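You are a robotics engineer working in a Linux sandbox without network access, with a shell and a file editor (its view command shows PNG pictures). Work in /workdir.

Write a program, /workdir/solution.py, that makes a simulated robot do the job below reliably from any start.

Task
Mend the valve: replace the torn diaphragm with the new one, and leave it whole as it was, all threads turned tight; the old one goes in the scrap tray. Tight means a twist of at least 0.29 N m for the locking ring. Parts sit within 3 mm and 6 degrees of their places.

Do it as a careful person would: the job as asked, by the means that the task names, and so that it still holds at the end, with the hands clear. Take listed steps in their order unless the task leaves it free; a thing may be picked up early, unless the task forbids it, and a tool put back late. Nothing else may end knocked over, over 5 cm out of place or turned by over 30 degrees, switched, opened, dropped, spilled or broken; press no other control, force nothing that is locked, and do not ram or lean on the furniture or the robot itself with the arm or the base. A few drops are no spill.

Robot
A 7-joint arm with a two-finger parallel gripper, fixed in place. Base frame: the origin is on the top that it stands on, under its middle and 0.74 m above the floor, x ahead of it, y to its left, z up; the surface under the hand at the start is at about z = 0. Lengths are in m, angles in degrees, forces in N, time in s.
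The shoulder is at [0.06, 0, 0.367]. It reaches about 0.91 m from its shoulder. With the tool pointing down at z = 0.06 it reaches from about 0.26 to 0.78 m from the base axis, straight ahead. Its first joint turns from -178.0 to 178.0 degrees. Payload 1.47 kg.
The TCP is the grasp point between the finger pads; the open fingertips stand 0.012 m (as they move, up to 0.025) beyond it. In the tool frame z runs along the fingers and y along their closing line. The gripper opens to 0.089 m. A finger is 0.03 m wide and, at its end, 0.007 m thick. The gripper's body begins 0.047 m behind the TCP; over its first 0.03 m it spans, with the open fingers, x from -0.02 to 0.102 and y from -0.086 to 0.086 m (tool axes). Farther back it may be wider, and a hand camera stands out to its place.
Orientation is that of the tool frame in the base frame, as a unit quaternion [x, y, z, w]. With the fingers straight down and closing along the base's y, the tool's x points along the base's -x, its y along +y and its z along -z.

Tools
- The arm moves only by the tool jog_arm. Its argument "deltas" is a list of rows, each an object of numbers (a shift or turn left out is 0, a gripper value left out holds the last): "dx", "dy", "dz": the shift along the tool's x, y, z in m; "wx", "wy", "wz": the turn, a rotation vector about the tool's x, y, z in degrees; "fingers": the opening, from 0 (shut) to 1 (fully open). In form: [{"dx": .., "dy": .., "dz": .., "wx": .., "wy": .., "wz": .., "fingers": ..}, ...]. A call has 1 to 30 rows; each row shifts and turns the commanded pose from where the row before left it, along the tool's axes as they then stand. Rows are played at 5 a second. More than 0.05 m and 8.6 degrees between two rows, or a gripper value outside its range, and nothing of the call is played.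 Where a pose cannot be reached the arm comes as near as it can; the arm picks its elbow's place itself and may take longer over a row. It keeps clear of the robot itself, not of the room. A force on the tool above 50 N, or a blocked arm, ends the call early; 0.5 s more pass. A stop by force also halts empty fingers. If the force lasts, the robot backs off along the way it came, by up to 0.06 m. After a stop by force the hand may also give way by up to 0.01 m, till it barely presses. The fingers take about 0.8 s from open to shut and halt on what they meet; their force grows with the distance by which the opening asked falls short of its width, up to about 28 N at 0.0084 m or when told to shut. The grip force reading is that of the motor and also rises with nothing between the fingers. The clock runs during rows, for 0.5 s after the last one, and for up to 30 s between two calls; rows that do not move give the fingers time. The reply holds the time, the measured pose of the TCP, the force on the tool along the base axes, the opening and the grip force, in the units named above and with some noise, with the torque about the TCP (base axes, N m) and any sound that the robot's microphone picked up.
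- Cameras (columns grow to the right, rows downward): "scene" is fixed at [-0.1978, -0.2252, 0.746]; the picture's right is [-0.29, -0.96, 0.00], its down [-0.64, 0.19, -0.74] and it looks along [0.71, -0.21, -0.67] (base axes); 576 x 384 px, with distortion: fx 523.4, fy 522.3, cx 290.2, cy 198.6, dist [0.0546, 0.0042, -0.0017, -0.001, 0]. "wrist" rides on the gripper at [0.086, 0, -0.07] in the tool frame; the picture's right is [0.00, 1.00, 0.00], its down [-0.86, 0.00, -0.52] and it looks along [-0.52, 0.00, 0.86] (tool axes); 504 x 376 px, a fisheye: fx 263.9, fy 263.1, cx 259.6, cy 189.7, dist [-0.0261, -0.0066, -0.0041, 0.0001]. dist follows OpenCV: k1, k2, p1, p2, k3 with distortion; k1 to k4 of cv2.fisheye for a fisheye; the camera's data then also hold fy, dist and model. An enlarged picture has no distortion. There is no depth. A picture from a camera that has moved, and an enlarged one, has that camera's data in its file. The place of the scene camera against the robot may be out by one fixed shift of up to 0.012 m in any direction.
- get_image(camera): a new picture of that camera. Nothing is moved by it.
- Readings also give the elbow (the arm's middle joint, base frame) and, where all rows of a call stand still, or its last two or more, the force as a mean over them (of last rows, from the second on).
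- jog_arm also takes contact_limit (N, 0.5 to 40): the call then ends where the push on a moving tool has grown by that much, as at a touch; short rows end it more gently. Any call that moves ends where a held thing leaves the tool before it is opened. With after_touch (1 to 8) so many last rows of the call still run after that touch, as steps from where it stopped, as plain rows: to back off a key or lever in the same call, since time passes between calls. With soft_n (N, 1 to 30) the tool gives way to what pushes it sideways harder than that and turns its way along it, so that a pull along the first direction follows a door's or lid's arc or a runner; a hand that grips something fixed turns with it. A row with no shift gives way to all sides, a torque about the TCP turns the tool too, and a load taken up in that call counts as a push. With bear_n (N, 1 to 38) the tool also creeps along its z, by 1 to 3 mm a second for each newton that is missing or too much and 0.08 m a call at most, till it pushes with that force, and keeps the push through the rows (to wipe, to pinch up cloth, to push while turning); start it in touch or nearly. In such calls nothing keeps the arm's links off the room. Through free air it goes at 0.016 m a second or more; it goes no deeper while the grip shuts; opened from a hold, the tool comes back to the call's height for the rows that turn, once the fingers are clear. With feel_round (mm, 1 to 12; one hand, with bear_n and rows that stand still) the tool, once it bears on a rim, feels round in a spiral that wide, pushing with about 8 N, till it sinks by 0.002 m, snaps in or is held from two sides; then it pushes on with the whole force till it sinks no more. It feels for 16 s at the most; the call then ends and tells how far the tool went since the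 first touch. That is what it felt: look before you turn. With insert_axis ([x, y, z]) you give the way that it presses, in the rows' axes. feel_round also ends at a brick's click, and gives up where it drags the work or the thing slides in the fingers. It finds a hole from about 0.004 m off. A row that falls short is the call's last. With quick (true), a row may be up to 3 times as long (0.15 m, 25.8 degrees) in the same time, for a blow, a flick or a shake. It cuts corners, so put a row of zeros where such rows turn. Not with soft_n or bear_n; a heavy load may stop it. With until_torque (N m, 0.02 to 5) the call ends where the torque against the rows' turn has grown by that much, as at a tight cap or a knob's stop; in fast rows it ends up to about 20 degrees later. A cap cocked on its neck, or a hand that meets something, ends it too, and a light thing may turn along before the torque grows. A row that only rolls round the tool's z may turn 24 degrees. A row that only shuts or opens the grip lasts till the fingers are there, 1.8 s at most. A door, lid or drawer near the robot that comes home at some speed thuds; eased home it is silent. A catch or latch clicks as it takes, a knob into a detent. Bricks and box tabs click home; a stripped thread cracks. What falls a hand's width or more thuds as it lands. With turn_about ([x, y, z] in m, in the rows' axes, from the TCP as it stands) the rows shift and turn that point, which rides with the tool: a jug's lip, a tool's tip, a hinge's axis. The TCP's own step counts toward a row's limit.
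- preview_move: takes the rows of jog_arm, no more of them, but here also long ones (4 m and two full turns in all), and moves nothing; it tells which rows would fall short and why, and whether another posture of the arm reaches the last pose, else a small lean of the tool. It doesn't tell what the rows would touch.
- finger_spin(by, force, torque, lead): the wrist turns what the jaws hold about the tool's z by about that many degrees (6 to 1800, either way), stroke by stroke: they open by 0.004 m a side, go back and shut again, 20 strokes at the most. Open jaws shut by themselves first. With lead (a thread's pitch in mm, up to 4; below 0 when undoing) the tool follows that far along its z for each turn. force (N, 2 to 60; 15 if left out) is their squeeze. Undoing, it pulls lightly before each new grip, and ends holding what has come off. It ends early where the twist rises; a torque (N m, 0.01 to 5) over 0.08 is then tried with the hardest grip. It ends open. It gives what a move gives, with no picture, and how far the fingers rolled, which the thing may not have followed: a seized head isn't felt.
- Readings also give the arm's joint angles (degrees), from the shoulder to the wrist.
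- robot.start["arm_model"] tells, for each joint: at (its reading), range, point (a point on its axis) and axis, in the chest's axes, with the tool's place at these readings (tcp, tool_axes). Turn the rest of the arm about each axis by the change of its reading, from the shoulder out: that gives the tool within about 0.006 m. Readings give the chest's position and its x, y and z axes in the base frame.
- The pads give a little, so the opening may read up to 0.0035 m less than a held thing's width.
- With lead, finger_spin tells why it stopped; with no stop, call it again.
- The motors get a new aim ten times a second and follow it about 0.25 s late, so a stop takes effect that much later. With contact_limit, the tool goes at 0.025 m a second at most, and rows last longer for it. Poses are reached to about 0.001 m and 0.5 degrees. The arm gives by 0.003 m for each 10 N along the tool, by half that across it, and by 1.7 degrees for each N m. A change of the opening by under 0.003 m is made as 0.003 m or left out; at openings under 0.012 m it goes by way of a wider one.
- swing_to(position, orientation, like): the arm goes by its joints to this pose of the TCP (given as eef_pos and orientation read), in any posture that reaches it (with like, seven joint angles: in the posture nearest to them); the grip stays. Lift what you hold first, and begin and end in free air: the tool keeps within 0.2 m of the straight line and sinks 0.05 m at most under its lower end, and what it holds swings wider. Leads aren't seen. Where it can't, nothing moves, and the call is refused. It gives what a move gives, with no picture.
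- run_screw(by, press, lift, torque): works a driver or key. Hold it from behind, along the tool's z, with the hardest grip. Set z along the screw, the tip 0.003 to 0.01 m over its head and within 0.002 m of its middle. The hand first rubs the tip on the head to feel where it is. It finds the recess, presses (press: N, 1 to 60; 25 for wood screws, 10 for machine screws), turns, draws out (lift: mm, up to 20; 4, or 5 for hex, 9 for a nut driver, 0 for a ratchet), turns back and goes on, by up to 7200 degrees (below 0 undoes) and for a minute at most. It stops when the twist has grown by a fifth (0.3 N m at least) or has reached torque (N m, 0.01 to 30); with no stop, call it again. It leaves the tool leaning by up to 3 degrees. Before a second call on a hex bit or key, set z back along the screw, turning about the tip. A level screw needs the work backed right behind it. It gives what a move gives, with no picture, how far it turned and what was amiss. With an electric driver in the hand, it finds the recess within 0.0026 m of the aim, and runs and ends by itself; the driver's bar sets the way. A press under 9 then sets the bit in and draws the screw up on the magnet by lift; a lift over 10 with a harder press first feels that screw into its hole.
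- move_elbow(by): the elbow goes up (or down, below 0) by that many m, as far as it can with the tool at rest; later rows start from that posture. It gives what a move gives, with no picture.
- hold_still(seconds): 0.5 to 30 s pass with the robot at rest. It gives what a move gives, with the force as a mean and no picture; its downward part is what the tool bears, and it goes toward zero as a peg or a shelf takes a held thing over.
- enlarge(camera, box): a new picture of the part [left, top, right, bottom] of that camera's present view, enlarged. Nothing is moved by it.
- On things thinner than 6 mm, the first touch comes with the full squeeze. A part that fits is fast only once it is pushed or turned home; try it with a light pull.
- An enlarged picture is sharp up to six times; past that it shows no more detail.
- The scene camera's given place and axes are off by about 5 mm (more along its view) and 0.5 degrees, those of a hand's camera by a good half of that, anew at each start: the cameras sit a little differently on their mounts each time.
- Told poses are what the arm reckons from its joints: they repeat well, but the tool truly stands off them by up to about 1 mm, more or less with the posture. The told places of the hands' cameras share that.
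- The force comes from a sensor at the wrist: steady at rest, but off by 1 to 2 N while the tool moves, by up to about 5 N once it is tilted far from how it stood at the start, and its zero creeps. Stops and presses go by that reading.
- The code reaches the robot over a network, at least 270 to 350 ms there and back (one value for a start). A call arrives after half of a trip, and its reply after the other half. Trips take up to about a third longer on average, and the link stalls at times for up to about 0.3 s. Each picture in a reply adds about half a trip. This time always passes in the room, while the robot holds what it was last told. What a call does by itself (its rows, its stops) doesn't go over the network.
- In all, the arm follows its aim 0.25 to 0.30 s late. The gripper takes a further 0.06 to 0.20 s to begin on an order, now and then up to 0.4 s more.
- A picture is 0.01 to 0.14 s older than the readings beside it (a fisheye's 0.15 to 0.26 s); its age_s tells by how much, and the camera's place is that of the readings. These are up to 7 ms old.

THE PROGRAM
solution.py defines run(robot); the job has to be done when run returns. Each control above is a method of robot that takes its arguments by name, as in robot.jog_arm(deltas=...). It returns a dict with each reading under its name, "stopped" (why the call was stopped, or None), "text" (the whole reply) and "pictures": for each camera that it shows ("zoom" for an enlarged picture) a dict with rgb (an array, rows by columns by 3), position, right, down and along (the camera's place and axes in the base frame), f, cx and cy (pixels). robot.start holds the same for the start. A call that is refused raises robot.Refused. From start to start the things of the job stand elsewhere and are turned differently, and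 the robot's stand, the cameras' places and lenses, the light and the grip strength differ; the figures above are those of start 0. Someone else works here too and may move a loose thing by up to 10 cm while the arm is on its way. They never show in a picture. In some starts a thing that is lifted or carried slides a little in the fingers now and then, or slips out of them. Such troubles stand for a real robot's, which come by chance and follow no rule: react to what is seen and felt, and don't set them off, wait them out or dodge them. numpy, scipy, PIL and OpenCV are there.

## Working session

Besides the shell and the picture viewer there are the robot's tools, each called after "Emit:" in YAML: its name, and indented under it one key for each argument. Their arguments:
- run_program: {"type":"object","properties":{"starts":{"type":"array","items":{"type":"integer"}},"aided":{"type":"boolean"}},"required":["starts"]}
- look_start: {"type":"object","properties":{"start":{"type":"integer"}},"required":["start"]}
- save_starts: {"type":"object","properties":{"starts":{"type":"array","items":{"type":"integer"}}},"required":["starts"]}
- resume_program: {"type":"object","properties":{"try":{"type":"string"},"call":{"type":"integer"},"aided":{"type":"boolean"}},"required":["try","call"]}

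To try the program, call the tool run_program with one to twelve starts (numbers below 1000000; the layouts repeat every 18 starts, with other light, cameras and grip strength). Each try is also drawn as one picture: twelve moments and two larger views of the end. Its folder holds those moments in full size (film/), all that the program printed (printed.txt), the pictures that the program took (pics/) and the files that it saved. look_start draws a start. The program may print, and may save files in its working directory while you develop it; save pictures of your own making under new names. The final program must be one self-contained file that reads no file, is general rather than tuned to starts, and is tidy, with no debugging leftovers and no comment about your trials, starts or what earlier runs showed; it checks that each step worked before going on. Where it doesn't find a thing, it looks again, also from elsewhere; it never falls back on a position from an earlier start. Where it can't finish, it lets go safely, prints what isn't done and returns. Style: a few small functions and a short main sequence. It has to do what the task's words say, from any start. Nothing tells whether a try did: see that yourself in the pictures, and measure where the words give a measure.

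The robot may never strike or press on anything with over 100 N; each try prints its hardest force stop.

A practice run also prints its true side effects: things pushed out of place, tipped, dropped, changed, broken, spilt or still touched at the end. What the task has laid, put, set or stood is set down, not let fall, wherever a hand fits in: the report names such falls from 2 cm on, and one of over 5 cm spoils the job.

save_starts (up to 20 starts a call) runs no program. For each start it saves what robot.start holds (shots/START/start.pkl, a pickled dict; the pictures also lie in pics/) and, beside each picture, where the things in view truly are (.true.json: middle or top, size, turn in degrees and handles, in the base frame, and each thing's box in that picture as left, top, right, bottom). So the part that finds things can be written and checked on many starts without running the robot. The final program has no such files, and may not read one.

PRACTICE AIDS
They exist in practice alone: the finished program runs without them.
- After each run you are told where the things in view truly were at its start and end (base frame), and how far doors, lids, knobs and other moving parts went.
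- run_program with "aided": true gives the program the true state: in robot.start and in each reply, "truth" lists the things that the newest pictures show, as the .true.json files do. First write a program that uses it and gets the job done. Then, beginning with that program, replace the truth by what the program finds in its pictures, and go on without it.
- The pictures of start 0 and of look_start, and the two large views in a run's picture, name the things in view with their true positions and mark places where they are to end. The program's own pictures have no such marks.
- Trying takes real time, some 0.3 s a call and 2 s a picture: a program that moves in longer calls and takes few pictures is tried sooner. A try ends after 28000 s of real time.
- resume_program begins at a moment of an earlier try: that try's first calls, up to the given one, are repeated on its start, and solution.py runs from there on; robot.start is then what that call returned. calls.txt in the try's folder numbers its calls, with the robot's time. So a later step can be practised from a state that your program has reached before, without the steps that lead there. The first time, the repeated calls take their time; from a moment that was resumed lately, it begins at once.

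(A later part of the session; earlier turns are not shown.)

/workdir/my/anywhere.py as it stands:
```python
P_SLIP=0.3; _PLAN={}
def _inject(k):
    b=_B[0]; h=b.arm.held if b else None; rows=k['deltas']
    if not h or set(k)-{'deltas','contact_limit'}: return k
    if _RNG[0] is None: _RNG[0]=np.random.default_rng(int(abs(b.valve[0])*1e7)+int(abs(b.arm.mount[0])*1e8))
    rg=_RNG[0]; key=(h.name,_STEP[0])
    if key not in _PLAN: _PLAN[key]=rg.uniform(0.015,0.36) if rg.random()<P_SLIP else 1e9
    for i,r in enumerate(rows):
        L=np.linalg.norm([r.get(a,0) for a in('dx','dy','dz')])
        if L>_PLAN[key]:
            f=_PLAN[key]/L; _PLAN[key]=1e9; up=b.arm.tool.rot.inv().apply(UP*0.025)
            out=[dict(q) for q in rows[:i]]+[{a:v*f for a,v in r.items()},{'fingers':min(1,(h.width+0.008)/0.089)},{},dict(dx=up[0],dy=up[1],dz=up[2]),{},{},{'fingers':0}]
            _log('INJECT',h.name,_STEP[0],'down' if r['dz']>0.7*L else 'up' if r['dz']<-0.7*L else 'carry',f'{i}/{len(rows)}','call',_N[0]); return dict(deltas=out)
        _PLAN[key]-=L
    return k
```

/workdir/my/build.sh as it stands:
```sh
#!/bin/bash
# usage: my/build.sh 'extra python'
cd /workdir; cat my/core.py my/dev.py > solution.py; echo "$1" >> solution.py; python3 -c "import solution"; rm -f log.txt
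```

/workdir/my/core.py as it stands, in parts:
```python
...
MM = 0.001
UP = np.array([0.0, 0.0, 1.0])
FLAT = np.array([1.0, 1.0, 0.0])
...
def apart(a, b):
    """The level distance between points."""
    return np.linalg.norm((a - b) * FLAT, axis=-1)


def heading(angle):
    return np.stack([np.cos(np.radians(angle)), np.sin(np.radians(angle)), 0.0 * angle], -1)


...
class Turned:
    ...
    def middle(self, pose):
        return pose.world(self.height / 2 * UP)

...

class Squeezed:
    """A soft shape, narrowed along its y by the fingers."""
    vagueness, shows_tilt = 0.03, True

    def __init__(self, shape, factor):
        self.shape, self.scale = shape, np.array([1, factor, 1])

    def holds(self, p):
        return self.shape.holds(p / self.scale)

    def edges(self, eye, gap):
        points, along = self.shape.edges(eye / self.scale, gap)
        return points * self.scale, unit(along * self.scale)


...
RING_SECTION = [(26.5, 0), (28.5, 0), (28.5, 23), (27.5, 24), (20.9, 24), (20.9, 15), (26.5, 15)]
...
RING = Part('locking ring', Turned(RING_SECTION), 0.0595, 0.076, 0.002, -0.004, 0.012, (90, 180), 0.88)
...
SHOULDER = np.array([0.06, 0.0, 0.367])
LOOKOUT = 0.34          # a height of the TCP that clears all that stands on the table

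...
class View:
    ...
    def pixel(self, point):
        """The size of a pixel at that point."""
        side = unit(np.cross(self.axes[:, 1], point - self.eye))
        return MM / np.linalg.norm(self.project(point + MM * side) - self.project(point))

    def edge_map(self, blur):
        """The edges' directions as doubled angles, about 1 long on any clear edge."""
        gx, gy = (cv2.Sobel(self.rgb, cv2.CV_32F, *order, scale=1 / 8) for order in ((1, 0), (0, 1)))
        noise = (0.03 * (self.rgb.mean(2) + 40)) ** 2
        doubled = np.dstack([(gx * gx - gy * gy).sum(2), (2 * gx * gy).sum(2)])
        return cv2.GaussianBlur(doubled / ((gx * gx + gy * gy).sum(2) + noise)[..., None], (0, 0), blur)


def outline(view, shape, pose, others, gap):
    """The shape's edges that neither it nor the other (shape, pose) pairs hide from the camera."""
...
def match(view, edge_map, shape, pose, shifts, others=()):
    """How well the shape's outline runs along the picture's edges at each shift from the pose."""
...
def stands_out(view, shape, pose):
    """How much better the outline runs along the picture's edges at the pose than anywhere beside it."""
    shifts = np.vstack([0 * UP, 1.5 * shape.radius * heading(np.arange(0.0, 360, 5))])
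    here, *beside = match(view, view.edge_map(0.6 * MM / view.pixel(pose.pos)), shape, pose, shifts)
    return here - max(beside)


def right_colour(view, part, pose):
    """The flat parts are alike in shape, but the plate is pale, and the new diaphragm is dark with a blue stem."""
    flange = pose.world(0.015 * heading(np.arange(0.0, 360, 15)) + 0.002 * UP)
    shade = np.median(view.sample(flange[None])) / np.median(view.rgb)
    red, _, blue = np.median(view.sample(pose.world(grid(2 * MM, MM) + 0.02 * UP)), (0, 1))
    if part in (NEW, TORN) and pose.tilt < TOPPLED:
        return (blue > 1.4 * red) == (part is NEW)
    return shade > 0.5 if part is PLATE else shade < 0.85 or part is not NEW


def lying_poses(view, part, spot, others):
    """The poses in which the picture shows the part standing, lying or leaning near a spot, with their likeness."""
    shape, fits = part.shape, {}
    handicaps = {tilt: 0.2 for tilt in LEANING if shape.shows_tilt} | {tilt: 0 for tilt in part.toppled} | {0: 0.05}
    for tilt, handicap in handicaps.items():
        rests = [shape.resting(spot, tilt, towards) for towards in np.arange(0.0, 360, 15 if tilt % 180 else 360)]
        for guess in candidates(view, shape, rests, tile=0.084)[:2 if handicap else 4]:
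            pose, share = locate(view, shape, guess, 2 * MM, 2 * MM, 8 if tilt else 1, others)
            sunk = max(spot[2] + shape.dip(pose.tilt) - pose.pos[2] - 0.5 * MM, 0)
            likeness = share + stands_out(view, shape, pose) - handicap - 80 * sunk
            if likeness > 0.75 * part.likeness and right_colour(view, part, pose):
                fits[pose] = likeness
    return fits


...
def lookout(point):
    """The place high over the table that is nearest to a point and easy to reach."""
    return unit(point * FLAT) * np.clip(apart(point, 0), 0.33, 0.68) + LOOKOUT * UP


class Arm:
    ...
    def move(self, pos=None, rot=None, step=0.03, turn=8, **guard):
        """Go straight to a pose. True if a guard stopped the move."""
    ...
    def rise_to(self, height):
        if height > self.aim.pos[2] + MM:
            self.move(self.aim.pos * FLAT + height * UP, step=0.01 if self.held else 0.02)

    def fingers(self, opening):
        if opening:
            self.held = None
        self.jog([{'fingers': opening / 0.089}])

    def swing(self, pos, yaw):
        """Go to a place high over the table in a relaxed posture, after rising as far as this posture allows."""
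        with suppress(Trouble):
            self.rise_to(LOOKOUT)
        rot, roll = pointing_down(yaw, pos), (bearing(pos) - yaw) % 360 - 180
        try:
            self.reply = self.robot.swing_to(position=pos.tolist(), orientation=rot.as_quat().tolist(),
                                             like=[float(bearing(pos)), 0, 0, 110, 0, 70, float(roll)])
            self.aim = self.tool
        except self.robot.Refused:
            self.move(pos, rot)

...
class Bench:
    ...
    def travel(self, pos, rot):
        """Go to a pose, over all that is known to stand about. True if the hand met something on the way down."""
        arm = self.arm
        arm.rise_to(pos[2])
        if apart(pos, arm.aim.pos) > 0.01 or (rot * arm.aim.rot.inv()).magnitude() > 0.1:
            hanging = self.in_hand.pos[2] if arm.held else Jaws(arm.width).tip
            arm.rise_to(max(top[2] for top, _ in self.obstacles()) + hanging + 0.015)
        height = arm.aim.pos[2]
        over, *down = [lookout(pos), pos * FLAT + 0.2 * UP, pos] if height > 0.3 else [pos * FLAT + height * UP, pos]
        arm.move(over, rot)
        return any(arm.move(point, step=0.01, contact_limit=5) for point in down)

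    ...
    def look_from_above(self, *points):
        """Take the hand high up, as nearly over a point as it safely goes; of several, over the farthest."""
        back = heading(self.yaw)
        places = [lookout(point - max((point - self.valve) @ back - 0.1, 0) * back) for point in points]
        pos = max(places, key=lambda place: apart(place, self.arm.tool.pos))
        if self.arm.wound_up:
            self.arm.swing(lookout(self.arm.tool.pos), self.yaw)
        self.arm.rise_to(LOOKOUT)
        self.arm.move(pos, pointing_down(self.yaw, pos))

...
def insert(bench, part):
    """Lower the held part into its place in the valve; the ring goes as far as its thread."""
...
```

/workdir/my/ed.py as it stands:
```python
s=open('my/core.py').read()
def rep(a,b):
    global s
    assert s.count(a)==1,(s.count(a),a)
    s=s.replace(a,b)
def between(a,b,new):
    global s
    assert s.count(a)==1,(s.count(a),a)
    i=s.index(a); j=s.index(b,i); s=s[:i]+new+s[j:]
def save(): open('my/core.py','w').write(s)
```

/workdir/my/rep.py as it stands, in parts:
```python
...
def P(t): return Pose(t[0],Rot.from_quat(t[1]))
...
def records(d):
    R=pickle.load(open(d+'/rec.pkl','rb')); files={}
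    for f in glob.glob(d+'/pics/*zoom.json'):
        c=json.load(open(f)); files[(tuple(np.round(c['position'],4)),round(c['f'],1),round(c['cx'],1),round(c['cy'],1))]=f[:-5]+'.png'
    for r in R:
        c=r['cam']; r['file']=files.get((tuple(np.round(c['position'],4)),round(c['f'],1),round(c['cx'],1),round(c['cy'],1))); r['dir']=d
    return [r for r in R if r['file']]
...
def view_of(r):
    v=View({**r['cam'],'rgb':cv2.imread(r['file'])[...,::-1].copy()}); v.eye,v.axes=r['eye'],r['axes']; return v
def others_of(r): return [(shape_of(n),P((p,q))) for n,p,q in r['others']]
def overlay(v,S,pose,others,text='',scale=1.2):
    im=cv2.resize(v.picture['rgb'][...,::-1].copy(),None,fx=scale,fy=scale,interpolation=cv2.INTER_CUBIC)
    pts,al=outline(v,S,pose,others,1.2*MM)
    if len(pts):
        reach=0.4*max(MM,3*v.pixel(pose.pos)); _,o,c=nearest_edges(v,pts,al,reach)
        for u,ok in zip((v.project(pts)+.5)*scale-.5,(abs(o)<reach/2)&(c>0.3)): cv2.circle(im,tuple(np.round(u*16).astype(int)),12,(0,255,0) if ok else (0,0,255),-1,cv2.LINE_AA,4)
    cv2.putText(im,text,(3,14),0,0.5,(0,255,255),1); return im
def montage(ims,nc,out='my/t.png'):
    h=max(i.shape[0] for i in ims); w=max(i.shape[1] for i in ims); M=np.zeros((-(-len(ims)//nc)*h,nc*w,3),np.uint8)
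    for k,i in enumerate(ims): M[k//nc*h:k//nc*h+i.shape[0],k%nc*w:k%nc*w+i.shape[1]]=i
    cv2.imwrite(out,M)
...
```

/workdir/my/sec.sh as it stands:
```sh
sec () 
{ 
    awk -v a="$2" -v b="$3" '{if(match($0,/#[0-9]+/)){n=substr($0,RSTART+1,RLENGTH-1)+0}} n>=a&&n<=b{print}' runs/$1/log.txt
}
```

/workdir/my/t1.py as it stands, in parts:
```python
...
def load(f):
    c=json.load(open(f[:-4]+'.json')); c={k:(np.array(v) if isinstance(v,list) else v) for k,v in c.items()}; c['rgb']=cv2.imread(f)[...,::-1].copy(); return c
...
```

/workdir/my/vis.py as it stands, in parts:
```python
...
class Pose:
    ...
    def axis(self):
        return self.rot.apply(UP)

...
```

```bash
cd /workdir; . my/sec.sh; sec 039_start184 335 352 | cut -c1-330; echo; sec 039_start185 300 312 | cut -c1-330; grep MOUNT runs/039_start18[45]/log.txt
```

```text
   #335 t739.0 9 contact_limit=5 p[667.9 -395.7 46.2] w10.0 F[0.0, -0.4, -0.3] M0.0 J[-26, 70, -11, 55, 15, 46, 92]  
   #336 t741.5 10 contact_limit=3 p[668.5 -396.0 39.6] w10.0 F[0.3, -0.8, 0.3] M-0.01 J[-27, 71, -11, 54, 15, 46, 92] STOP 
   #337 t743.0 1  p[668.5 -395.9 39.4] w28.0 F[0.1, -0.5, -0.2] M-0.01 J[-27, 71, -11, 54, 15, 46, 92]  
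      MOVED torn diaphragm [669.0 -399.0 6.0]->[669.0 -399.0 4.0] tilt 0
   #338 t744.4 2  p[667.7 -395.4 67.4] w28.0 F[0.0, -0.4, -0.3] M-0.01 J[-26, 67, -12, 57, 15, 48, 92]  
   #339 t745.7 zoom seconds=0.5 p[667.8 -395.5 67.2] w28.0 F[0.0, -0.6, -0.2] M0.0 J[-26, 67, -12, 57, 15, 48, 92]  
  SEE #340 torn diaphragm set_down<scrap share 0.94 at [669.8 -398.5 4.2] tilt 0.1 dguess [-2.9 1.3 0.2] err [0.8 0.5 0.2] ttilt 0
   #341 t748.0 4  p[667.6 -395.6 134.3] w28.0 F[-0.1, -0.4, -0.4] M-0.01 J[-25, 60, -13, 59, 14, 53, 92]  
STEP fit new diaphragm call 342
   #343 t751.1 8  p[496.8 -552.3 133.7] w28.0 F[0.0, -0.4, -0.3] M-0.02 J[-44, 63, -14, 51, 14, 66, 74]  
   #344 t755.0 8 contact_limit=5 p[496.1 -552.6 59.4] w28.0 F[-0.1, -0.4, 0.0] M-0.02 J[-45, 71, -13, 49, 15, 60, 74]  
      MOVED new diaphragm [499.0 -553.0 0.0]->[522.0 -618.0 0.0] tilt 0
   #345 t756.4 zoom seconds=0.5 p[496.1 -552.4 59.5] w28.0 F[-0.1, -0.3, 0.0] M-0.02 J[-45, 71, -13, 49, 15, 60, 74]  
  SEE #346 new diaphragm reach_round<reach_round share 0.00 at [497.3 -552.8 0.0] tilt 0.0 dguess [0.3 -0.0 0.0] err [-24.7 65.2 0.0] ttilt 0
SEARCH new diaphragm 346
   #347 t760.5 15  p[495.6 -551.6 288.3] w28.0 F[0.0, -0.4, -0.1] M-0.02 J[-48, 64, -13, 23, 12, 92, 77]  NOTE out of reach, approached as far as the arm can: row 13 (row 13: the arm is stretched; short by 0.014 m and 0.0 degrees)
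TROUBLE 347 the arm does not reach there
NOTFOUND new diaphragm 347  true [-232.6 -263.9 11.0] 0
SEARCH new diaphragm 347
   #348 t761.6 3  p[494.1 -549.6 295.5] w28.0 F[-0.2, -0.4, -0.2] M-0.02 J[-49, 65, -13, 21, 12, 94, 78]  NOTE out of reach, approached as far as the arm can: row 1 (row 1: the arm is stretched; short by 0.009 m and 0.0 degrees)
TROUBLE 348 the arm does not reach there
NOTFOUND new diaphragm 348  true [-232.6 -263.9 11.0] 0
SEARCH new diaphragm 348
   #349 t762.9 3  p[493.2 -549.4 304.1] w28.0 F[0.0, -0.1, 0.0] M-0.02 J[-49, 65, -13, 20, 11, 94, 78]  NOTE out of reach, approached as far as the arm can: row 1 (row 1: the arm is stretched; short by 0.008 m and 0.0 degrees)
TROUBLE 349 the arm does not reach there
NOTFOUND new diaphragm 349  true [-232.6 -263.9 11.0] 0
SEARCH new diaphragm 349
   #350 t764.0 2  p[490.9 -547.2 310.9] w28.0 F[0.0, -0.3, 0.0] M-0.02 J[-49, 61, -12, 24, 10, 93, 78]  NOTE out of reach, approached as far as the arm can: row 1 (row 1: the arm is stretched; short by 0.01 m and 0.0 degrees)
TROUBLE 350 the arm does not reach there
NOTFOUND new diaphragm 350  true [-232.6 -263.9 11.0] 0
END 350

   #300 t594.7 4  p[479.9 -269.4 133.6] w10.1 F[0.0, -0.4, -0.6] M0.0 J[-30, 23, -2, 121, 2, 35, 98]  
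   #301 t597.2 8  p[670.6 -407.3 133.1] w10.1 F[0.1, -0.3, -0.4] M0.03 J[-32, 62, -3, 55, 4, 54, 96]  
   #303 t599.1 1  p[666.2 -399.6 132.9] w10.1 F[-0.4, -0.5, -0.5] M0.02 J[-31, 60, -3, 59, 4, 53, 96]  
INJECT torn diaphragm scrap down 7/9 call 303
   #304 t603.7 14  p[666.6 -399.8 85.1] w0.0 F[-0.4, -0.4, -0.6] M0.03 J[-32, 65, -1, 57, 2, 49, 97] STOP 
TROUBLE 304 the torn diaphragm slipped out of the fingers
   #305 t605.3 1  p[666.6 -399.8 85.1] w16.1 F[-0.3, -0.4, -0.7] M0.03 J[-32, 65, -1, 57, 2, 49, 97]  
   #306 t607.0 4  p[666.2 -399.5 149.6] w16.1 F[-0.4, -0.4, -0.7] M0.04 J[-32, 58, -2, 58, 2, 54, 97]  
SEARCH torn diaphragm 306
   #307 t611.1 10  p[665.7 -397.9 339.8] w16.1 F[0.0, -0.3, -0.9] M0.03 J[-40, 66, 49, 19, -45, 92, 105]  
   #308 t612.7 4  p[635.2 -381.0 340.3] w16.1 F[-0.1, -0.4, -0.3] M0.01 J[-30, 73, 46, -4, -47, 104, 98]  NOTE out of reach, approached as far as the arm can: row 2 (row 2: joint 4 at its end (1 is at the shoulder); short by 0.012 m and 1.0 degrees)
TROUBLE 308 the arm does not reach there
NOTFOUND torn diaphragm 308  true [28.5 -230.6 15.0] 0
SEARCH torn diaphragm 308
   #309 t615.3 swing  p[582.8 -349.8 339.8] w16.1 F[-0.1, -0.3, -0.4] M0.0 J[-31, 32, -2, 70, 1, 77, 97]  
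   #310 t616.4 1  p[583.4 -349.6 340.1] w16.1 F[-0.1, -0.2, -0.2] M0.0 J[-31, 32, -3, 69, 1, 77, 97]  
   #311 t617.8 zoom seconds=0.5 p[583.3 -349.6 340.1] w16.1 F[-0.1, -0.3, -0.3] M0.0 J[-31, 32, -3, 69, 1, 77, 97]  
runs/039_start184/log.txt:MOUNT [-3.1 -1.2 6.4] [ 0.02 -0.08  0.02] valve [481.5 -268.6 66.0] yaw 48.0
runs/039_start185/log.txt:MOUNT [-1.4 -0.5 6.3] [ 0.27 -0.21 -0.1 ] valve [480.6 -269.8 66.0] yaw 48.0
```

```bash
cd /workdir; . my/sec.sh; sec 039_start189 236 275 | grep -v "SEE.*lying" | cut -c1-220; cat runs/039_start189/printed.txt | tail -20
```

```text
   #236 t430.0 1  p[612.5 -330.2 159.2] w16.0 F[0.0, -0.4, -0.6] M-0.01 J[-48, 47, 24, 79, -20, 57, 122]  
SEARCH torn diaphragm 236
   #237 t432.9 10  p[612.2 -329.9 339.1] w16.0 F[-0.2, -0.5, -0.5] M-0.02 J[-46, 39, 26, 63, -16, 81, 119]  
   #238 t433.9 1  p[597.8 -322.4 338.9] w16.0 F[-0.1, -0.6, 0.0] M0.0 J[-48, 34, 26, 70, -15, 78, 119]  
   #239 t435.2 zoom seconds=0.5 p[597.9 -322.6 339.3] w16.0 F[0.0, -0.5, 0.0] M-0.01 J[-48, 34, 26, 70, -15, 78, 119]  
   #241 t437.1 zoom seconds=0.5 p[597.9 -322.6 339.3] w16.0 F[-0.1, -0.5, 0.0] M-0.01 J[-48, 34, 26, 70, -15, 78, 119]  
  LIKE torn diaphragm 242 [612.5 -330.2 0.0] 1.42 tilt 0 err [1.3 -0.5 -0.6]
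  RECOG torn diaphragm 242 [612.5 -330.2 0.0] true -> 1.42 tilt 0 err [1.3 -0.5 -0.6]
   #243 t445.4 swing  p[597.7 -323.1 339.9] w16.0 F[-0.2, -0.1, -0.2] M-0.01 J[-28, 32, -3, 70, 2, 77, 109]  
   #244 t446.8 3  p[556.8 -387.5 340.6] w16.0 F[0.1, -0.4, -0.2] M-0.01 J[-34, 32, -5, 69, 3, 77, 102]  
   #245 t448.1 zoom seconds=0.5 p[556.8 -387.6 340.5] w16.0 F[-0.1, -0.5, -0.2] M-0.01 J[-34, 32, -5, 69, 3, 77, 102]  
  LIKE torn diaphragm 246 [613.3 -331.5 0.0] 1.41 tilt 0 err [1.6 -0.2 -1.0]
  RECOG torn diaphragm 246 [613.3 -331.5 0.0] true -> 1.41 tilt 0 err [1.6 -0.2 -1.0]
FOUND torn diaphragm 246 [613.7 -331.2 3.0] tilt 0 bearing 160 err [1.6 -0.2 -1.0] true [77.2 -228.9 15.0] 0
   #247 t455.8 1  p[556.8 -387.6 340.4] w28.0 F[0.1, -0.4, -0.2] M0.0 J[-34, 32, -5, 69, 3, 77, 102]  
   #248 t457.3 3  p[598.8 -322.7 340.0] w28.0 F[0.3, -0.4, -0.2] M0.0 J[-27, 32, -4, 70, 2, 77, 109]  
   #249 t463.8 15 contact_limit=5 p[615.1 -331.2 200.9] w28.0 F[0.1, -0.3, -0.3] M-0.01 J[-27, 41, -5, 78, 4, 60, 109]  
   #250 t470.2 14 contact_limit=5 p[615.8 -331.5 63.7] w28.0 F[-0.3, -0.3, -0.2] M-0.02 J[-28, 55, -3, 79, 4, 45, 108]  
   #251 t471.4 zoom seconds=0.5 p[615.8 -331.5 63.9] w28.0 F[-0.2, -0.4, -0.2] M-0.01 J[-28, 55, -3, 79, 4, 45, 108]  
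  SEE #252 torn diaphragm reach_round<reach_round share 0.92 at [612.8 -330.1 3.8] tilt 0.3 dguess [-0.9 1.1 0.7] err [0.7 0.9 -0.2] ttilt 0
   #253 t472.9 1  p[614.7 -331.3 63.9] w28.0 F[-0.1, -0.7, -0.1] M-0.02 J[-28, 54, -3, 79, 4, 45, 108]  
   #254 t474.0 1  p[613.9 -329.8 63.8] w28.0 F[0.1, -0.4, -0.1] M-0.02 J[-28, 54, -3, 79, 4, 45, 108]  
   #255 t475.0 1  p[612.9 -330.4 63.8] w28.0 F[-0.3, -0.2, -0.2] M-0.01 J[-28, 54, -3, 80, 4, 45, 108]  
   #256 t477.3 7 contact_limit=3 p[613.0 -330.1 37.3] w28.0 F[-0.1, -0.4, -0.3] M-0.01 J[-28, 57, -3, 78, 4, 43, 108]  
   #257 t478.6 zoom seconds=0.5 p[612.9 -330.1 37.6] w28.0 F[-0.2, -0.3, -0.3] M-0.03 J[-28, 57, -3, 79, 4, 43, 108]  
  SEE #258 torn diaphragm reach_round<reach_round share 0.85 at [612.4 -330.3 3.9] tilt 0.2 dguess [-0.4 -0.2 0.1] err [0.4 0.7 -0.1] ttilt 0
   #259 t480.1 1  p[615.1 -330.8 38.9] w28.0 F[-0.2, -0.4, -0.2] M-0.01 J[-28, 57, -3, 78, 4, 43, 108]  
   #260 t481.1 1  p[613.1 -330.2 38.7] w28.0 F[-0.2, -0.2, -0.3] M-0.01 J[-28, 57, -3, 79, 4, 43, 108]  
   #261 t482.8 1  p[613.1 -330.2 38.6] w10.0 F[-0.1, -0.2, -0.3] M-0.02 J[-28, 57, -3, 79, 4, 43, 108]  
   #262 t485.8 10  p[612.5 -329.6 134.4] w10.0 F[0.1, -0.4, -0.5] M-0.02 J[-27, 46, -5, 81, 4, 52, 108]  
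   #263 t486.8 1  p[626.0 -340.8 134.5] w10.0 F[-0.1, -0.4, -0.3] M-0.01 J[-27, 50, -5, 74, 4, 55, 108]  
   #265 t488.3 1  p[626.7 -338.5 134.6] w10.0 F[0.1, -0.3, -0.4] M-0.01 J[-27, 50, -5, 75, 4, 54, 108]  
   #266 t492.7 9 contact_limit=5 p[626.5 -337.8 47.4] w10.0 F[-0.2, -0.2, -0.1] M-0.02 J[-28, 59, -3, 73, 4, 46, 108]  
   #267 t495.2 10 contact_limit=3 p[627.3 -338.3 38.6] w10.0 F[0.3, -0.3, 0.3] M-0.02 J[-28, 60, -3, 72, 4, 46, 108] STOP 
   #268 t496.7 1  p[627.3 -338.2 38.6] w28.0 F[0.2, -0.2, -0.1] M-0.02 J[-28, 60, -3, 72, 4, 46, 108]  
   #269 t497.9 2  p[626.9 -337.8 65.8] w28.0 F[0.1, 0.0, -0.7] M-0.02 J[-28, 57, -3, 74, 4, 48, 108]  
   #270 t499.2 zoom seconds=0.5 p[626.9 -338.1 66.3] w28.0 F[0.2, -0.1, -0.4] M-0.02 J[-28, 57, -3, 74, 4, 48, 108]  
  SEE #271 torn diaphragm set_down<scrap share 0.93 at [626.8 -338.9 4.0] tilt 0.2 dguess [2.3 -0.7 0.0] err [-0.3 0.1 0.0] ttilt 0
   #272 t501.3 4  p[625.7 -338.0 133.7] w28.0 F[0.2, -0.2, -0.8] M-0.02 J[-27, 50, -4, 75, 4, 54, 108]  
STEP fit new diaphragm call 273
   #274 t504.7 10  p[357.1 -371.4 132.8] w28.0 F[-0.2, 0.0, -0.3] M-0.01 J[-42, 19, -9, 127, 6, 32, 86]  
   #275 t508.5 8 contact_limit=5 p[357.5 -372.6 58.9] w28.0 F[0.0, -0.4, -0.5] M-0.01 J[-43, 31, -7, 126, 9, 23, 83]  
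      MOVED new diaphragm [354.0 -369.0 0.0]->[318.0 -278.0 0.0] tilt 0
Trying again, as the locking ring slipped out of the fingers.
Trying again, as the torn diaphragm slipped out of the fingers.
Trying again, as the support plate slipped out of the fingers.
Trying again, as the valve spring slipped out of the fingers.
Trying again, as the locking ring slipped out of the fingers.
The valve is mended.
```

```bash
cd /workdir; cat my/rep.py; cat my/recog_collect.py; cat my/recog_eval.py; for s in 183 188 193; do echo == $s; grep -E "RECOG ring.*true|LIKE ring" runs/039_start$s/log.txt | head -14; done
```

```text
import sys; sys.path.insert(0,'my')
from core import *
import pickle,glob,json,os
PARTS={p.name:p for p in (TORN,NEW,PLATE,SPRING,BONNET,RING)}
def shape_of(n): return Jaws(n) if isinstance(n,float) else BODY if n=='body' else WHOLE_VALVE if n=='whole' else PARTS[n].shape
def P(t): return Pose(t[0],Rot.from_quat(t[1]))
def foot(t):
    h={'locking ring':.024,'valve bonnet':.041,'valve spring':.014,'support plate':.014}.get(t['name'],.022); return np.array(t['centre'])-[0,0,h/2]
def fmt(v): return '['+' '.join(f'{x*1000:.1f}' for x in v)+']'
def records(d):
    R=pickle.load(open(d+'/rec.pkl','rb')); files={}
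    for f in glob.glob(d+'/pics/*zoom.json'):
        c=json.load(open(f)); files[(tuple(np.round(c['position'],4)),round(c['f'],1),round(c['cx'],1),round(c['cy'],1))]=f[:-5]+'.png'
    for r in R:
        c=r['cam']; r['file']=files.get((tuple(np.round(c['position'],4)),round(c['f'],1),round(c['cx'],1),round(c['cy'],1))); r['dir']=d
    return [r for r in R if r['file']]
def rshape(r): return Squeezed(shape_of(r['name']),r['squeeze']) if r.get('squeeze',1)!=1 else shape_of(r['name'])
def view_of(r):
    v=View({**r['cam'],'rgb':cv2.imread(r['file'])[...,::-1].copy()}); v.eye,v.axes=r['eye'],r['axes']; return v
def others_of(r): return [(shape_of(n),P((p,q))) for n,p,q in r['others']]
def overlay(v,S,pose,others,text='',scale=1.2):
    im=cv2.resize(v.picture['rgb'][...,::-1].copy(),None,fx=scale,fy=scale,interpolation=cv2.INTER_CUBIC)
    pts,al=outline(v,S,pose,others,1.2*MM)
    if len(pts):
        reach=0.4*max(MM,3*v.pixel(pose.pos)); _,o,c=nearest_edges(v,pts,al,reach)
        for u,ok in zip((v.project(pts)+.5)*scale-.5,(abs(o)<reach/2)&(c>0.3)): cv2.circle(im,tuple(np.round(u*16).astype(int)),12,(0,255,0) if ok else (0,0,255),-1,cv2.LINE_AA,4)
    cv2.putText(im,text,(3,14),0,0.5,(0,255,255),1); return im
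def montage(ims,nc,out='my/t.png'):
    h=max(i.shape[0] for i in ims); w=max(i.shape[1] for i in ims); M=np.zeros((-(-len(ims)//nc)*h,nc*w,3),np.uint8)
    for k,i in enumerate(ims): M[k//nc*h:k//nc*h+i.shape[0],k%nc*w:k%nc*w+i.shape[1]]=i
    cv2.imwrite(out,M)
if __name__=='__main__':
    ims=[]; sc=float(os.environ.get('S',1.1))
    for a in sys.argv[2:]:
        if a.startswith('runs/'): R=records(a); continue
        n,_,key=a.partition(':')
        for r in R:
            if r['n']==int(n) and key in r['name']:
                ims.append(overlay(view_of(r),rshape(r),P(r['pose']),others_of(r),f"{r['dir'][5:]} {r['n']} {r['name']} {r['share']:.2f}",sc)); break
    montage(ims,int(sys.argv[1]))
def file_view(f,mount=np.zeros(6)):
    c=json.load(open(f[:-4]+'.json')); c={k:(np.array(v) if k in('position','right','down','along') else v) for k,v in c.items()}; c['rgb']=cv2.imread(f)[...,::-1].copy(); return View(c,mount)
def mount_of(d):
    import re
    m=re.search(r'MOUNT \[(.*?)\] \[(.*?)\]',open(d+'/log.txt').read()); return np.r_[np.array(m[1].split(),float)*MM,np.radians(np.array(m[2].split(),float))]
import sys; sys.path.insert(0,'my')
from rep import *
import collections, multiprocessing
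def job(d):
    out=[]
    if not os.path.exists(d+'/rec.pkl'): return out
    G=collections.defaultdict(list); R=records(d)
    for r in R:
        if r['who'][0].startswith('lying_pose'): G[r['n']].append(r)
    for n,rs in G.items():
        v=view_of(rs[0]); part=PARTS[rs[0]['name']]; t=rs[0]['truth']; fits=[]; S=part.shape
        if not t: continue
        floor=rs[0]['spot'][2] if 'spot' in rs[0] else 0
        nxt=next((r['truth'] for r in R if r['n']>n and r['name']==part.name and r['truth'] and apart(np.array(r['truth']['centre']),np.array(t['centre']))>0.01),t)
        em=None
        for r in rs:
            g,p=P(r['guess']),P(r['pose'])
            if em is None: em=v.edge_map(0.6*MM/v.pixel(p.pos))
            ang=bearing(p.axis)+np.arange(0.0,360,5)
            m=match(v,em,S,p,np.vstack([0*UP]+[k*S.radius*heading(ang) for k in (1.0,1.5,2.2)]))
            fits.append(dict(gt=round(g.tilt),tilt=p.tilt,share=r['share'],here=m[0],m=m[1:].reshape(3,-1),con=stands_out(v,S,p),col=right_colour(v,part,p),low=p.pos[2]-S.dip(p.tilt)-floor,err=S.middle(p)-t['centre'],err2=S.middle(p)-nxt['centre'],pose=r['pose']))
        out.append(dict(d=d,n=n,name=part.name,tt=t['tilt'],tc=t['centre'],fits=fits,file=rs[0]['file'],floor=floor))
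    return out
if __name__=='__main__':
    cv2.setNumThreads(1)
    out=sum(multiprocessing.Pool(2).map(job,sorted(glob.glob('runs/029_*')+glob.glob('runs/03*_*')),1),[])
    pickle.dump(out,open('/tmp/recog.pkl','wb')); print(len(out))
import sys; sys.path.insert(0,'my')
from rep import *
import collections
D=pickle.load(open('/tmp/recog.pkl','rb'))
def right(e,f):
    tt=e['tt']; dt=abs(f['tilt']-tt)
    if e['name']=='valve spring': dt=min(dt,abs(180-f['tilt']-tt))
    return np.hypot(*f['err'][:2])<0.006 and dt<14
def ev(hints={},up=0.1,lean=0.2,sink=0,free=0.0015,con=0.18,show=None,fl=0):
    C=collections.defaultdict(collections.Counter)
    for e in D:
        p=PARTS[e['name']]
        if e['tc'][2]>0.04: continue
        present=min(np.hypot(*f['err'][:2]) for f in e['fits'])<0.012
        fs=[f for f in e['fits'] if f['share']>hints.get(e['name'].split()[-1],p.hint) and f['con']>con and f['col']]
        sc=lambda f: f['share']+f['con']-(up if f['gt']==0 else 0 if f['gt'] in p.toppled else lean)-sink*max(-f['low']-free,0)-fl*max(f['low']-free,0)
        f=max(fs,key=sc,default=None)
        k=('miss' if f is None else 'ok' if right(e,f) else 'wrong') if present else ('fp' if f else 'tn')
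        C[e['name']][k]+=1
        if show and k in show: print(e['d'][5:],e['n'],e['name'],k,'true',e['tt'],e['tc'][2],*( [f['gt'],round(f['tilt']),round(f['share'],2),round(f['con'],2),round(f['low']*1e3,1)] if f else []),'| best right',[(g['gt'],round(g['share'],2),round(float(g['con']),2),round(g['low']*1e3,1)) for g in sorted([g for g in e['fits'] if right(e,g)],key=sc)[-1:]])
    print({k.split()[-1]:' '.join(f"{a}{c[a]}" for a in('ok','wrong','miss','fp','tn')) for k,c in C.items()})
if __name__=='__main__':
    np.set_printoptions(legacy='1.25')
    ev()
    for s in (20,40,80):
        for up in (0,0.05,0.1): print(s,up,end=' '); ev(sink=s,up=up)
    for h in (0.5,0.45,0.4,0.35): print(h,end=' '); ev({'plate':h,'diaphragm':h},sink=40,up=0.05)
== 183
== 188
== 193
```

```bash
cd /workdir; for s in 183 188 193; do echo == $s; grep -E "RECOG locking ring.*true|LIKE locking" runs/039_start$s/log.txt | head -12; done; python3 - <<'E'
import sys; sys.path.insert(0,'my')
from rep import *
import collections
ims=[]
for d in ['runs/039_start183','runs/039_start188','runs/039_start193','runs/039_start184','runs/039_start186','runs/036_start181']:
    R=records(d); G=collections.defaultdict(list)
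    for r in R:
        if r['name']=='locking ring' and r['who'][0].startswith('lying') and r['truth'] and abs(r['truth']['tilt']-90)<3: G[r['n']].append(r)
    k=0
    for n,rs in G.items():
        rs=[r for r in rs if apart(RING.shape.middle(P(r['pose'])),np.array(r['truth']['centre']))<0.02]
        if not rs: continue
        r=max(rs,key=lambda r:r['share']*(abs(P(r['pose']).tilt-90)<10)); v=view_of(r); p=P(r['pose'])
        ims.append(overlay(v,RING.shape,p,others_of(r),f"{d[-3:]} {n} {r['share']:.2f} {stands_out(v,RING.shape,p):.2f} t{p.tilt:.0f}",0.8)); k+=1
        if k==2: break
montage(ims,4)
E
```

```text
== 183
  LIKE locking ring 105 [358.9 -256.4 0.0] 0.95 tilt 23 err [1.2 -0.5 0.1]
  RECOG locking ring 105 [358.9 -256.4 0.0] true -> 0.95 tilt 23 err [1.2 -0.5 0.1]
  LIKE locking ring 108 [347.2 -246.5 0.0] 0.89 tilt 22 err [0.8 -1.0 -0.8]
  RECOG locking ring 108 [347.2 -246.5 0.0] true -> 0.89 tilt 22 err [0.8 -1.0 -0.8]
  LIKE locking ring 207 [430.5 -319.3 0.0] 1.04 tilt 180 err [61.6 -62.2 -5.9]
  LIKE locking ring 210 [415.6 -305.2 0.0] 1.06 tilt 180 err [62.7 -61.2 -6.0]
  RECOG locking ring 232 [366.3 -443.0 0.0] true none
  RECOG locking ring 248 [352.1 -448.8 0.0] true none
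  RECOG locking ring 253 [360.2 -447.8 0.0] true none
  RECOG locking ring 269 [368.6 -441.2 0.0] true none
  LIKE locking ring 289 [292.1 -130.3 14.0] 0.72 tilt 84 err [-72.2 352.9 13.3]
  LIKE locking ring 292 [405.1 -136.2 14.0] 0.91 tilt 0 err [10.1 281.2 -4.0]
== 188
  LIKE locking ring 96 [467.2 -337.3 0.0] 0.93 tilt 162 err [0.9 0.4 -0.8]
  RECOG locking ring 96 [467.2 -337.3 0.0] true -> 0.93 tilt 162 err [0.9 0.4 -0.8]
  LIKE locking ring 99 [468.9 -317.6 0.0] 0.83 tilt 164 err [1.5 1.2 -1.6]
  RECOG locking ring 99 [468.9 -317.6 0.0] true -> 0.83 tilt 164 err [1.5 1.2 -1.6]
  LIKE locking ring 122 [465.1 -338.1 0.0] 0.92 tilt 161 err [1.5 1.0 -1.5]
  RECOG locking ring 122 [465.1 -338.1 0.0] true -> 0.92 tilt 161 err [1.5 1.0 -1.5]
  LIKE locking ring 125 [469.5 -317.0 0.0] 0.90 tilt 162 err [0.7 0.3 -0.8]
  RECOG locking ring 125 [469.5 -317.0 0.0] true -> 0.90 tilt 162 err [0.7 0.3 -0.8]
  LIKE locking ring 147 [429.9 -517.2 0.0] 1.12 tilt 180 err [1.4 0.8 -0.0]
  RECOG locking ring 147 [429.9 -517.2 0.0] true -> 1.12 tilt 180 err [1.4 0.8 -0.0]
  LIKE locking ring 151 [420.4 -509.2 0.0] 1.33 tilt 180 err [1.1 1.0 -0.5]
  RECOG locking ring 151 [420.4 -509.2 0.0] true -> 1.33 tilt 180 err [1.1 1.0 -0.5]
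== 193
  LIKE locking ring 92 [291.0 -341.3 0.0] 0.94 tilt 89 err [1.1 -0.3 -2.3]
  RECOG locking ring 92 [291.0 -341.3 0.0] true -> 0.94 tilt 89 err [1.1 -0.3 -2.3]
  LIKE locking ring 95 [292.1 -339.3 0.0] 0.78 tilt 89 err [0.5 -0.8 -1.8]
  RECOG locking ring 95 [292.1 -339.3 0.0] true -> 0.78 tilt 89 err [0.5 -0.8 -1.8]
  LIKE locking ring 97 [463.0 -309.3 0.0] 0.97 tilt 90 err [175.0 66.4 -1.2]
  LIKE locking ring 112 [290.1 -335.2 0.0] 0.93 tilt 90 err [1.7 0.7 -1.7]
  RECOG locking ring 112 [290.1 -335.2 0.0] true -> 0.93 tilt 90 err [1.7 0.7 -1.7]
  LIKE locking ring 115 [292.7 -338.3 0.0] 0.68 tilt 90 err [1.3 4.0 -0.6]
  RECOG locking ring 115 [292.7 -338.3 0.0] true -> 0.68 tilt 90 err [1.3 4.0 -0.6]
  RECOG locking ring 126 [288.8 -348.9 0.0] true none
  LIKE locking ring 144 [649.9 -291.4 0.0] 0.95 tilt 87 err [376.5 80.6 -1.3]
  LIKE locking ring 152 [303.9 -329.4 0.0] 0.78 tilt 90 err [0.4 -0.5 -0.5]
```

View /workdir/my/t.png

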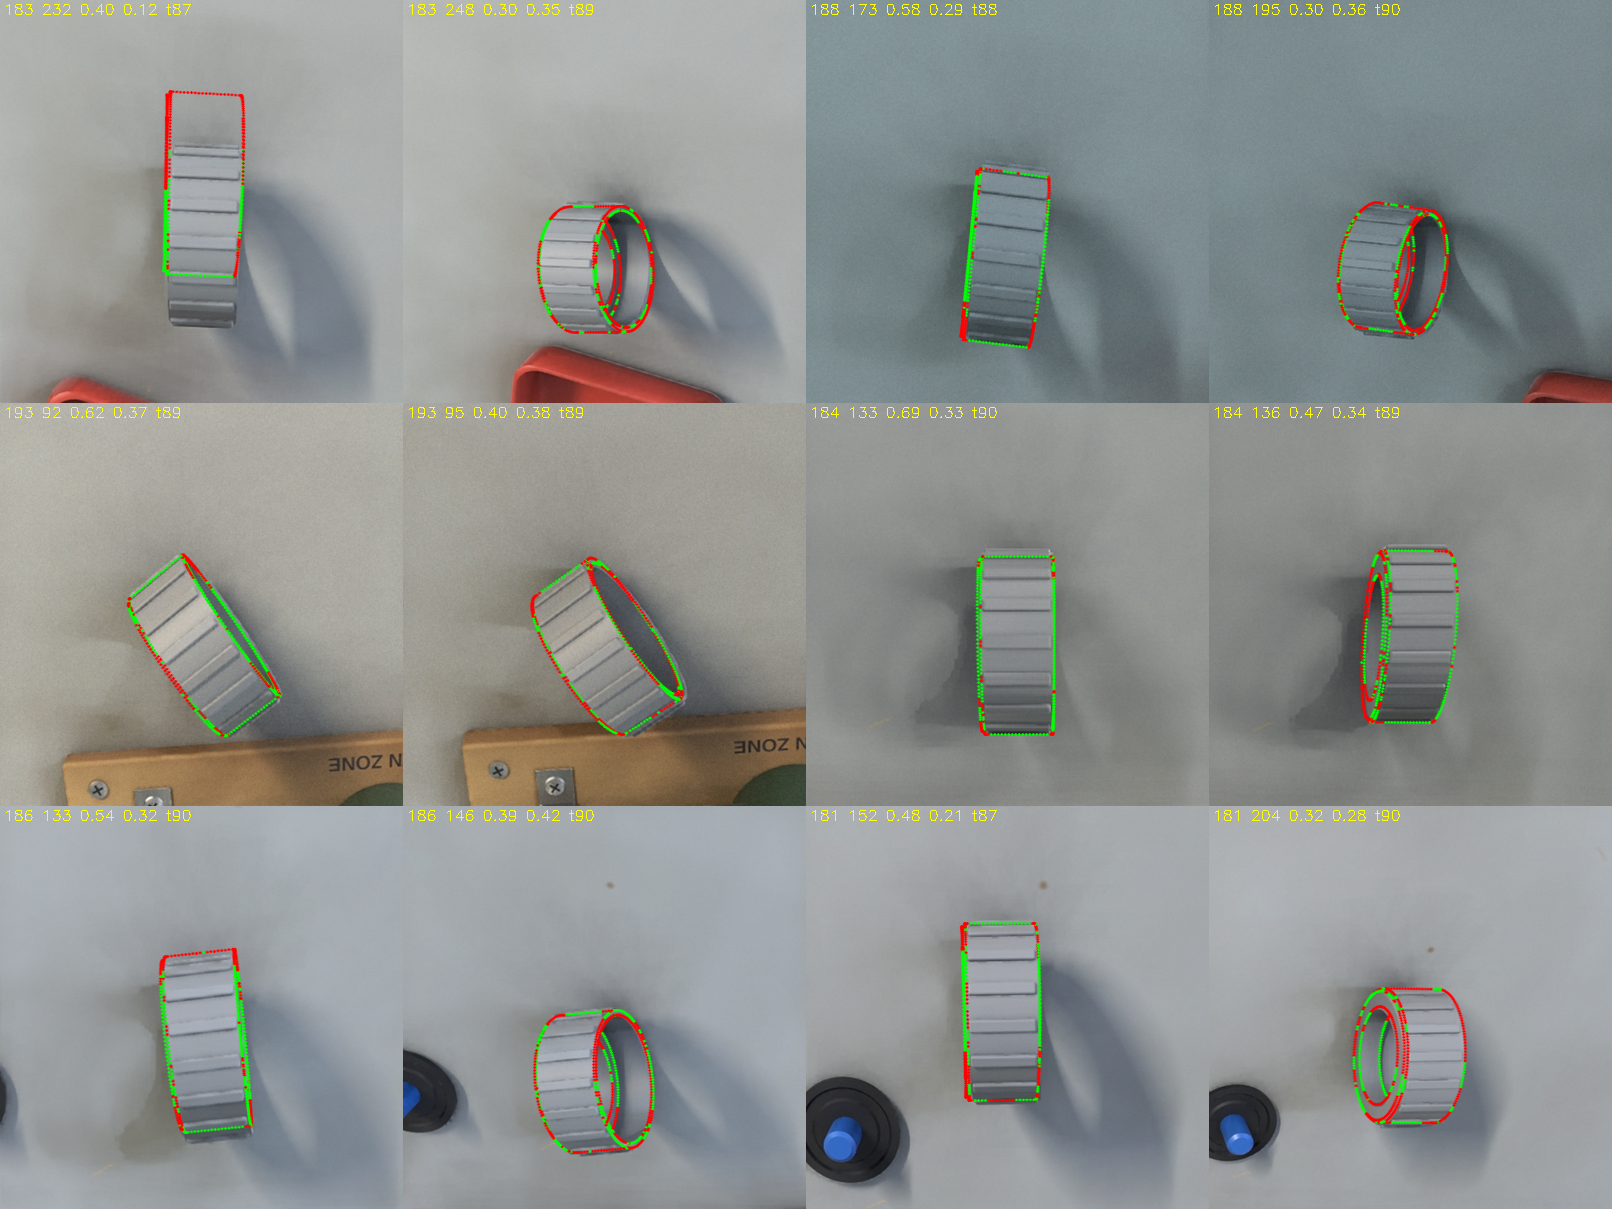

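```bash
cd /workdir; cat > /tmp/ribs.py <<'E'
import sys; sys.path.insert(0,'my')
from rep import *
import collections, multiprocessing
class Ribs(Turned):
    def edges(self, eye, gap):
        turn = self.radius * heading(np.arange(0, 360, 3.0))
        points = np.vstack([turn + z * UP for z in np.arange(gap, self.height - gap, gap)])
        return points, 0 * points + UP
RIBS=Ribs(RING_SECTION)
def job(d):
    out=[]
    if not os.path.exists(d+'/rec.pkl'): return out
    G=collections.defaultdict(list)
    for r in records(d):
        if r['name']=='locking ring' and r['who'][0].startswith('lying') and r['truth']: G[r['n']].append(r)
    for n,rs in G.items():
        v=view_of(rs[0]); t=rs[0]['truth']; em=None
        for r in rs:
            p=P(r['pose'])
            if not 50<p.tilt<130: continue
            if em is None: em=v.edge_map(0.6*MM/v.pixel(p.pos))
            out.append(dict(d=d[5:],n=n,gt=round(P(r['guess']).tilt),tt=t['tilt'],err=apart(RING.shape.middle(p),np.array(t['centre'])),share=r['share'],so=stands_out(v,RING.shape,p),ribs=match(v,em,RIBS,p,np.zeros((1,3)))[0],rso=stands_out(v,RIBS,p),dv=apart(RING.shape.middle(p),r['valve']) if 'valve' in r else 1))
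    return out
if __name__=='__main__':
    cv2.setNumThreads(1)
    out=sum(multiprocessing.Pool(2).map(job,sorted(glob.glob('runs/036_*')+glob.glob('runs/039_*')),1),[])
    pickle.dump(out,open('/tmp/ribs.pkl','wb')); print(len(out))
E
time python3 /tmp/ribs.py; python3 - <<'E'
import pickle,numpy as np,collections
D=pickle.load(open('/tmp/ribs.pkl','rb'))
np.set_printoptions(precision=2,suppress=True)
T=[f for f in D if f['gt']==90 and f['err']<0.005 and abs(f['tt']-90)<5]; F=[f for f in D if f['gt']==90 and f['err']>0.03]
def best(L,key):
    G=collections.defaultdict(list)
    for f in L: G[f['d'],f['n']].append(key(f))
    return np.array([max(v) for v in G.values()])
for nm,key in dict(base=lambda f:f['share']+f['so'],ribs=lambda f:f['ribs'],rso=lambda f:f['rso'],all=lambda f:f['share']+f['so']+f['rso']).items():
    t,f=best(T,key),best(F,key); print(nm,len(t),np.percentile(t,[0,10,25,50,90]),len(f),np.percentile(f,[50,75,90,97,100]))
E
```

```text
876
base 33 [0.38 0.59 0.66 0.79 1.03] 136 [0.61 0.73 0.78 0.95 1.03]
ribs 33 [0.11 0.31 0.32 0.38 0.43] 136 [0.03 0.07 0.1  0.15 0.21]
rso 33 [0.06 0.14 0.2  0.24 0.33] 136 [-0.06 -0.03 -0.01  0.02  0.08]
all 33 [0.51 0.81 0.86 1.06 1.36] 136 [0.53 0.62 0.72 0.77 0.92]
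real	0m29.631s
user	0m51.601s
sys	0m2.927s
```

```bash
cd /workdir; cp my/core.py my/core_v6.py; python3 - <<'E'
exec(open('my/ed.py').read())
rep('''class Squeezed:
''','''class Ribs(Turned):
    """The flank of a ribbed body, as close lines along its axis."""

    def edges(self, eye, gap):
        turn = self.radius * heading(np.arange(0.0, 360, 3))
        points = np.vstack([turn + z * UP for z in np.arange(gap, self.height - gap, gap)])
        return points, 0 * points + UP


class Squeezed:
''')
rep('''def right_colour(view, part, pose):
''','''def ribbing(view, part, pose):
    """What speaks for or against the ring on its side, where its ribs show better than its outline."""
    if part is not RING or abs(pose.tilt - 90) > 40:
        return 0
    edge_map = view.edge_map(0.6 * MM / view.pixel(pose.pos))
    return 2 * match(view, edge_map, Ribs(RING_SECTION), pose, np.zeros((1, 3)))[0] - 0.4


def right_colour(view, part, pose):
''')
rep("likeness = share + stands_out(view, shape, pose) - handicap - 80 * sunk","likeness = share + stands_out(view, shape, pose) + ribbing(view, part, pose) - handicap - 80 * sunk")
rep('''    def fingers(self, opening):
''','''    def climb(self):
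        """Go high over the table, drawing the arm in on the way if it is stretched."""
        if self.aim.pos[2] < LOOKOUT - 0.01:
            self.rise_to(HALFWAY)
            self.move(lookout(self.aim.pos), step=0.02)

    def fingers(self, opening):
''')
rep('''            self.rise_to(LOOKOUT)
        rot, roll''','''            self.climb()
        rot, roll''')
rep("        self.arm.rise_to(LOOKOUT)\n","        self.arm.climb()\n")
rep('''LOOKOUT = 0.34 ''','''HALFWAY = 0.2           # a height that the TCP reaches even with the arm stretched
LOOKOUT = 0.34 ''')
rep('''        height = arm.aim.pos[2]
        over, *down = [lookout(pos), pos * FLAT + 0.2 * UP, pos] if height > 0.3 else [pos * FLAT + height * UP, pos]
''','''        spot, height = pos * FLAT, arm.aim.pos[2]
        over, *down = [lookout(pos), spot + HALFWAY * UP, pos] if height > 0.3 else [spot + height * UP, pos]
''')
save()
E
awk 'length>120' my/core.py; my/build.sh "$(cat my/anywhere.py)"
```

```text
(no output)
```

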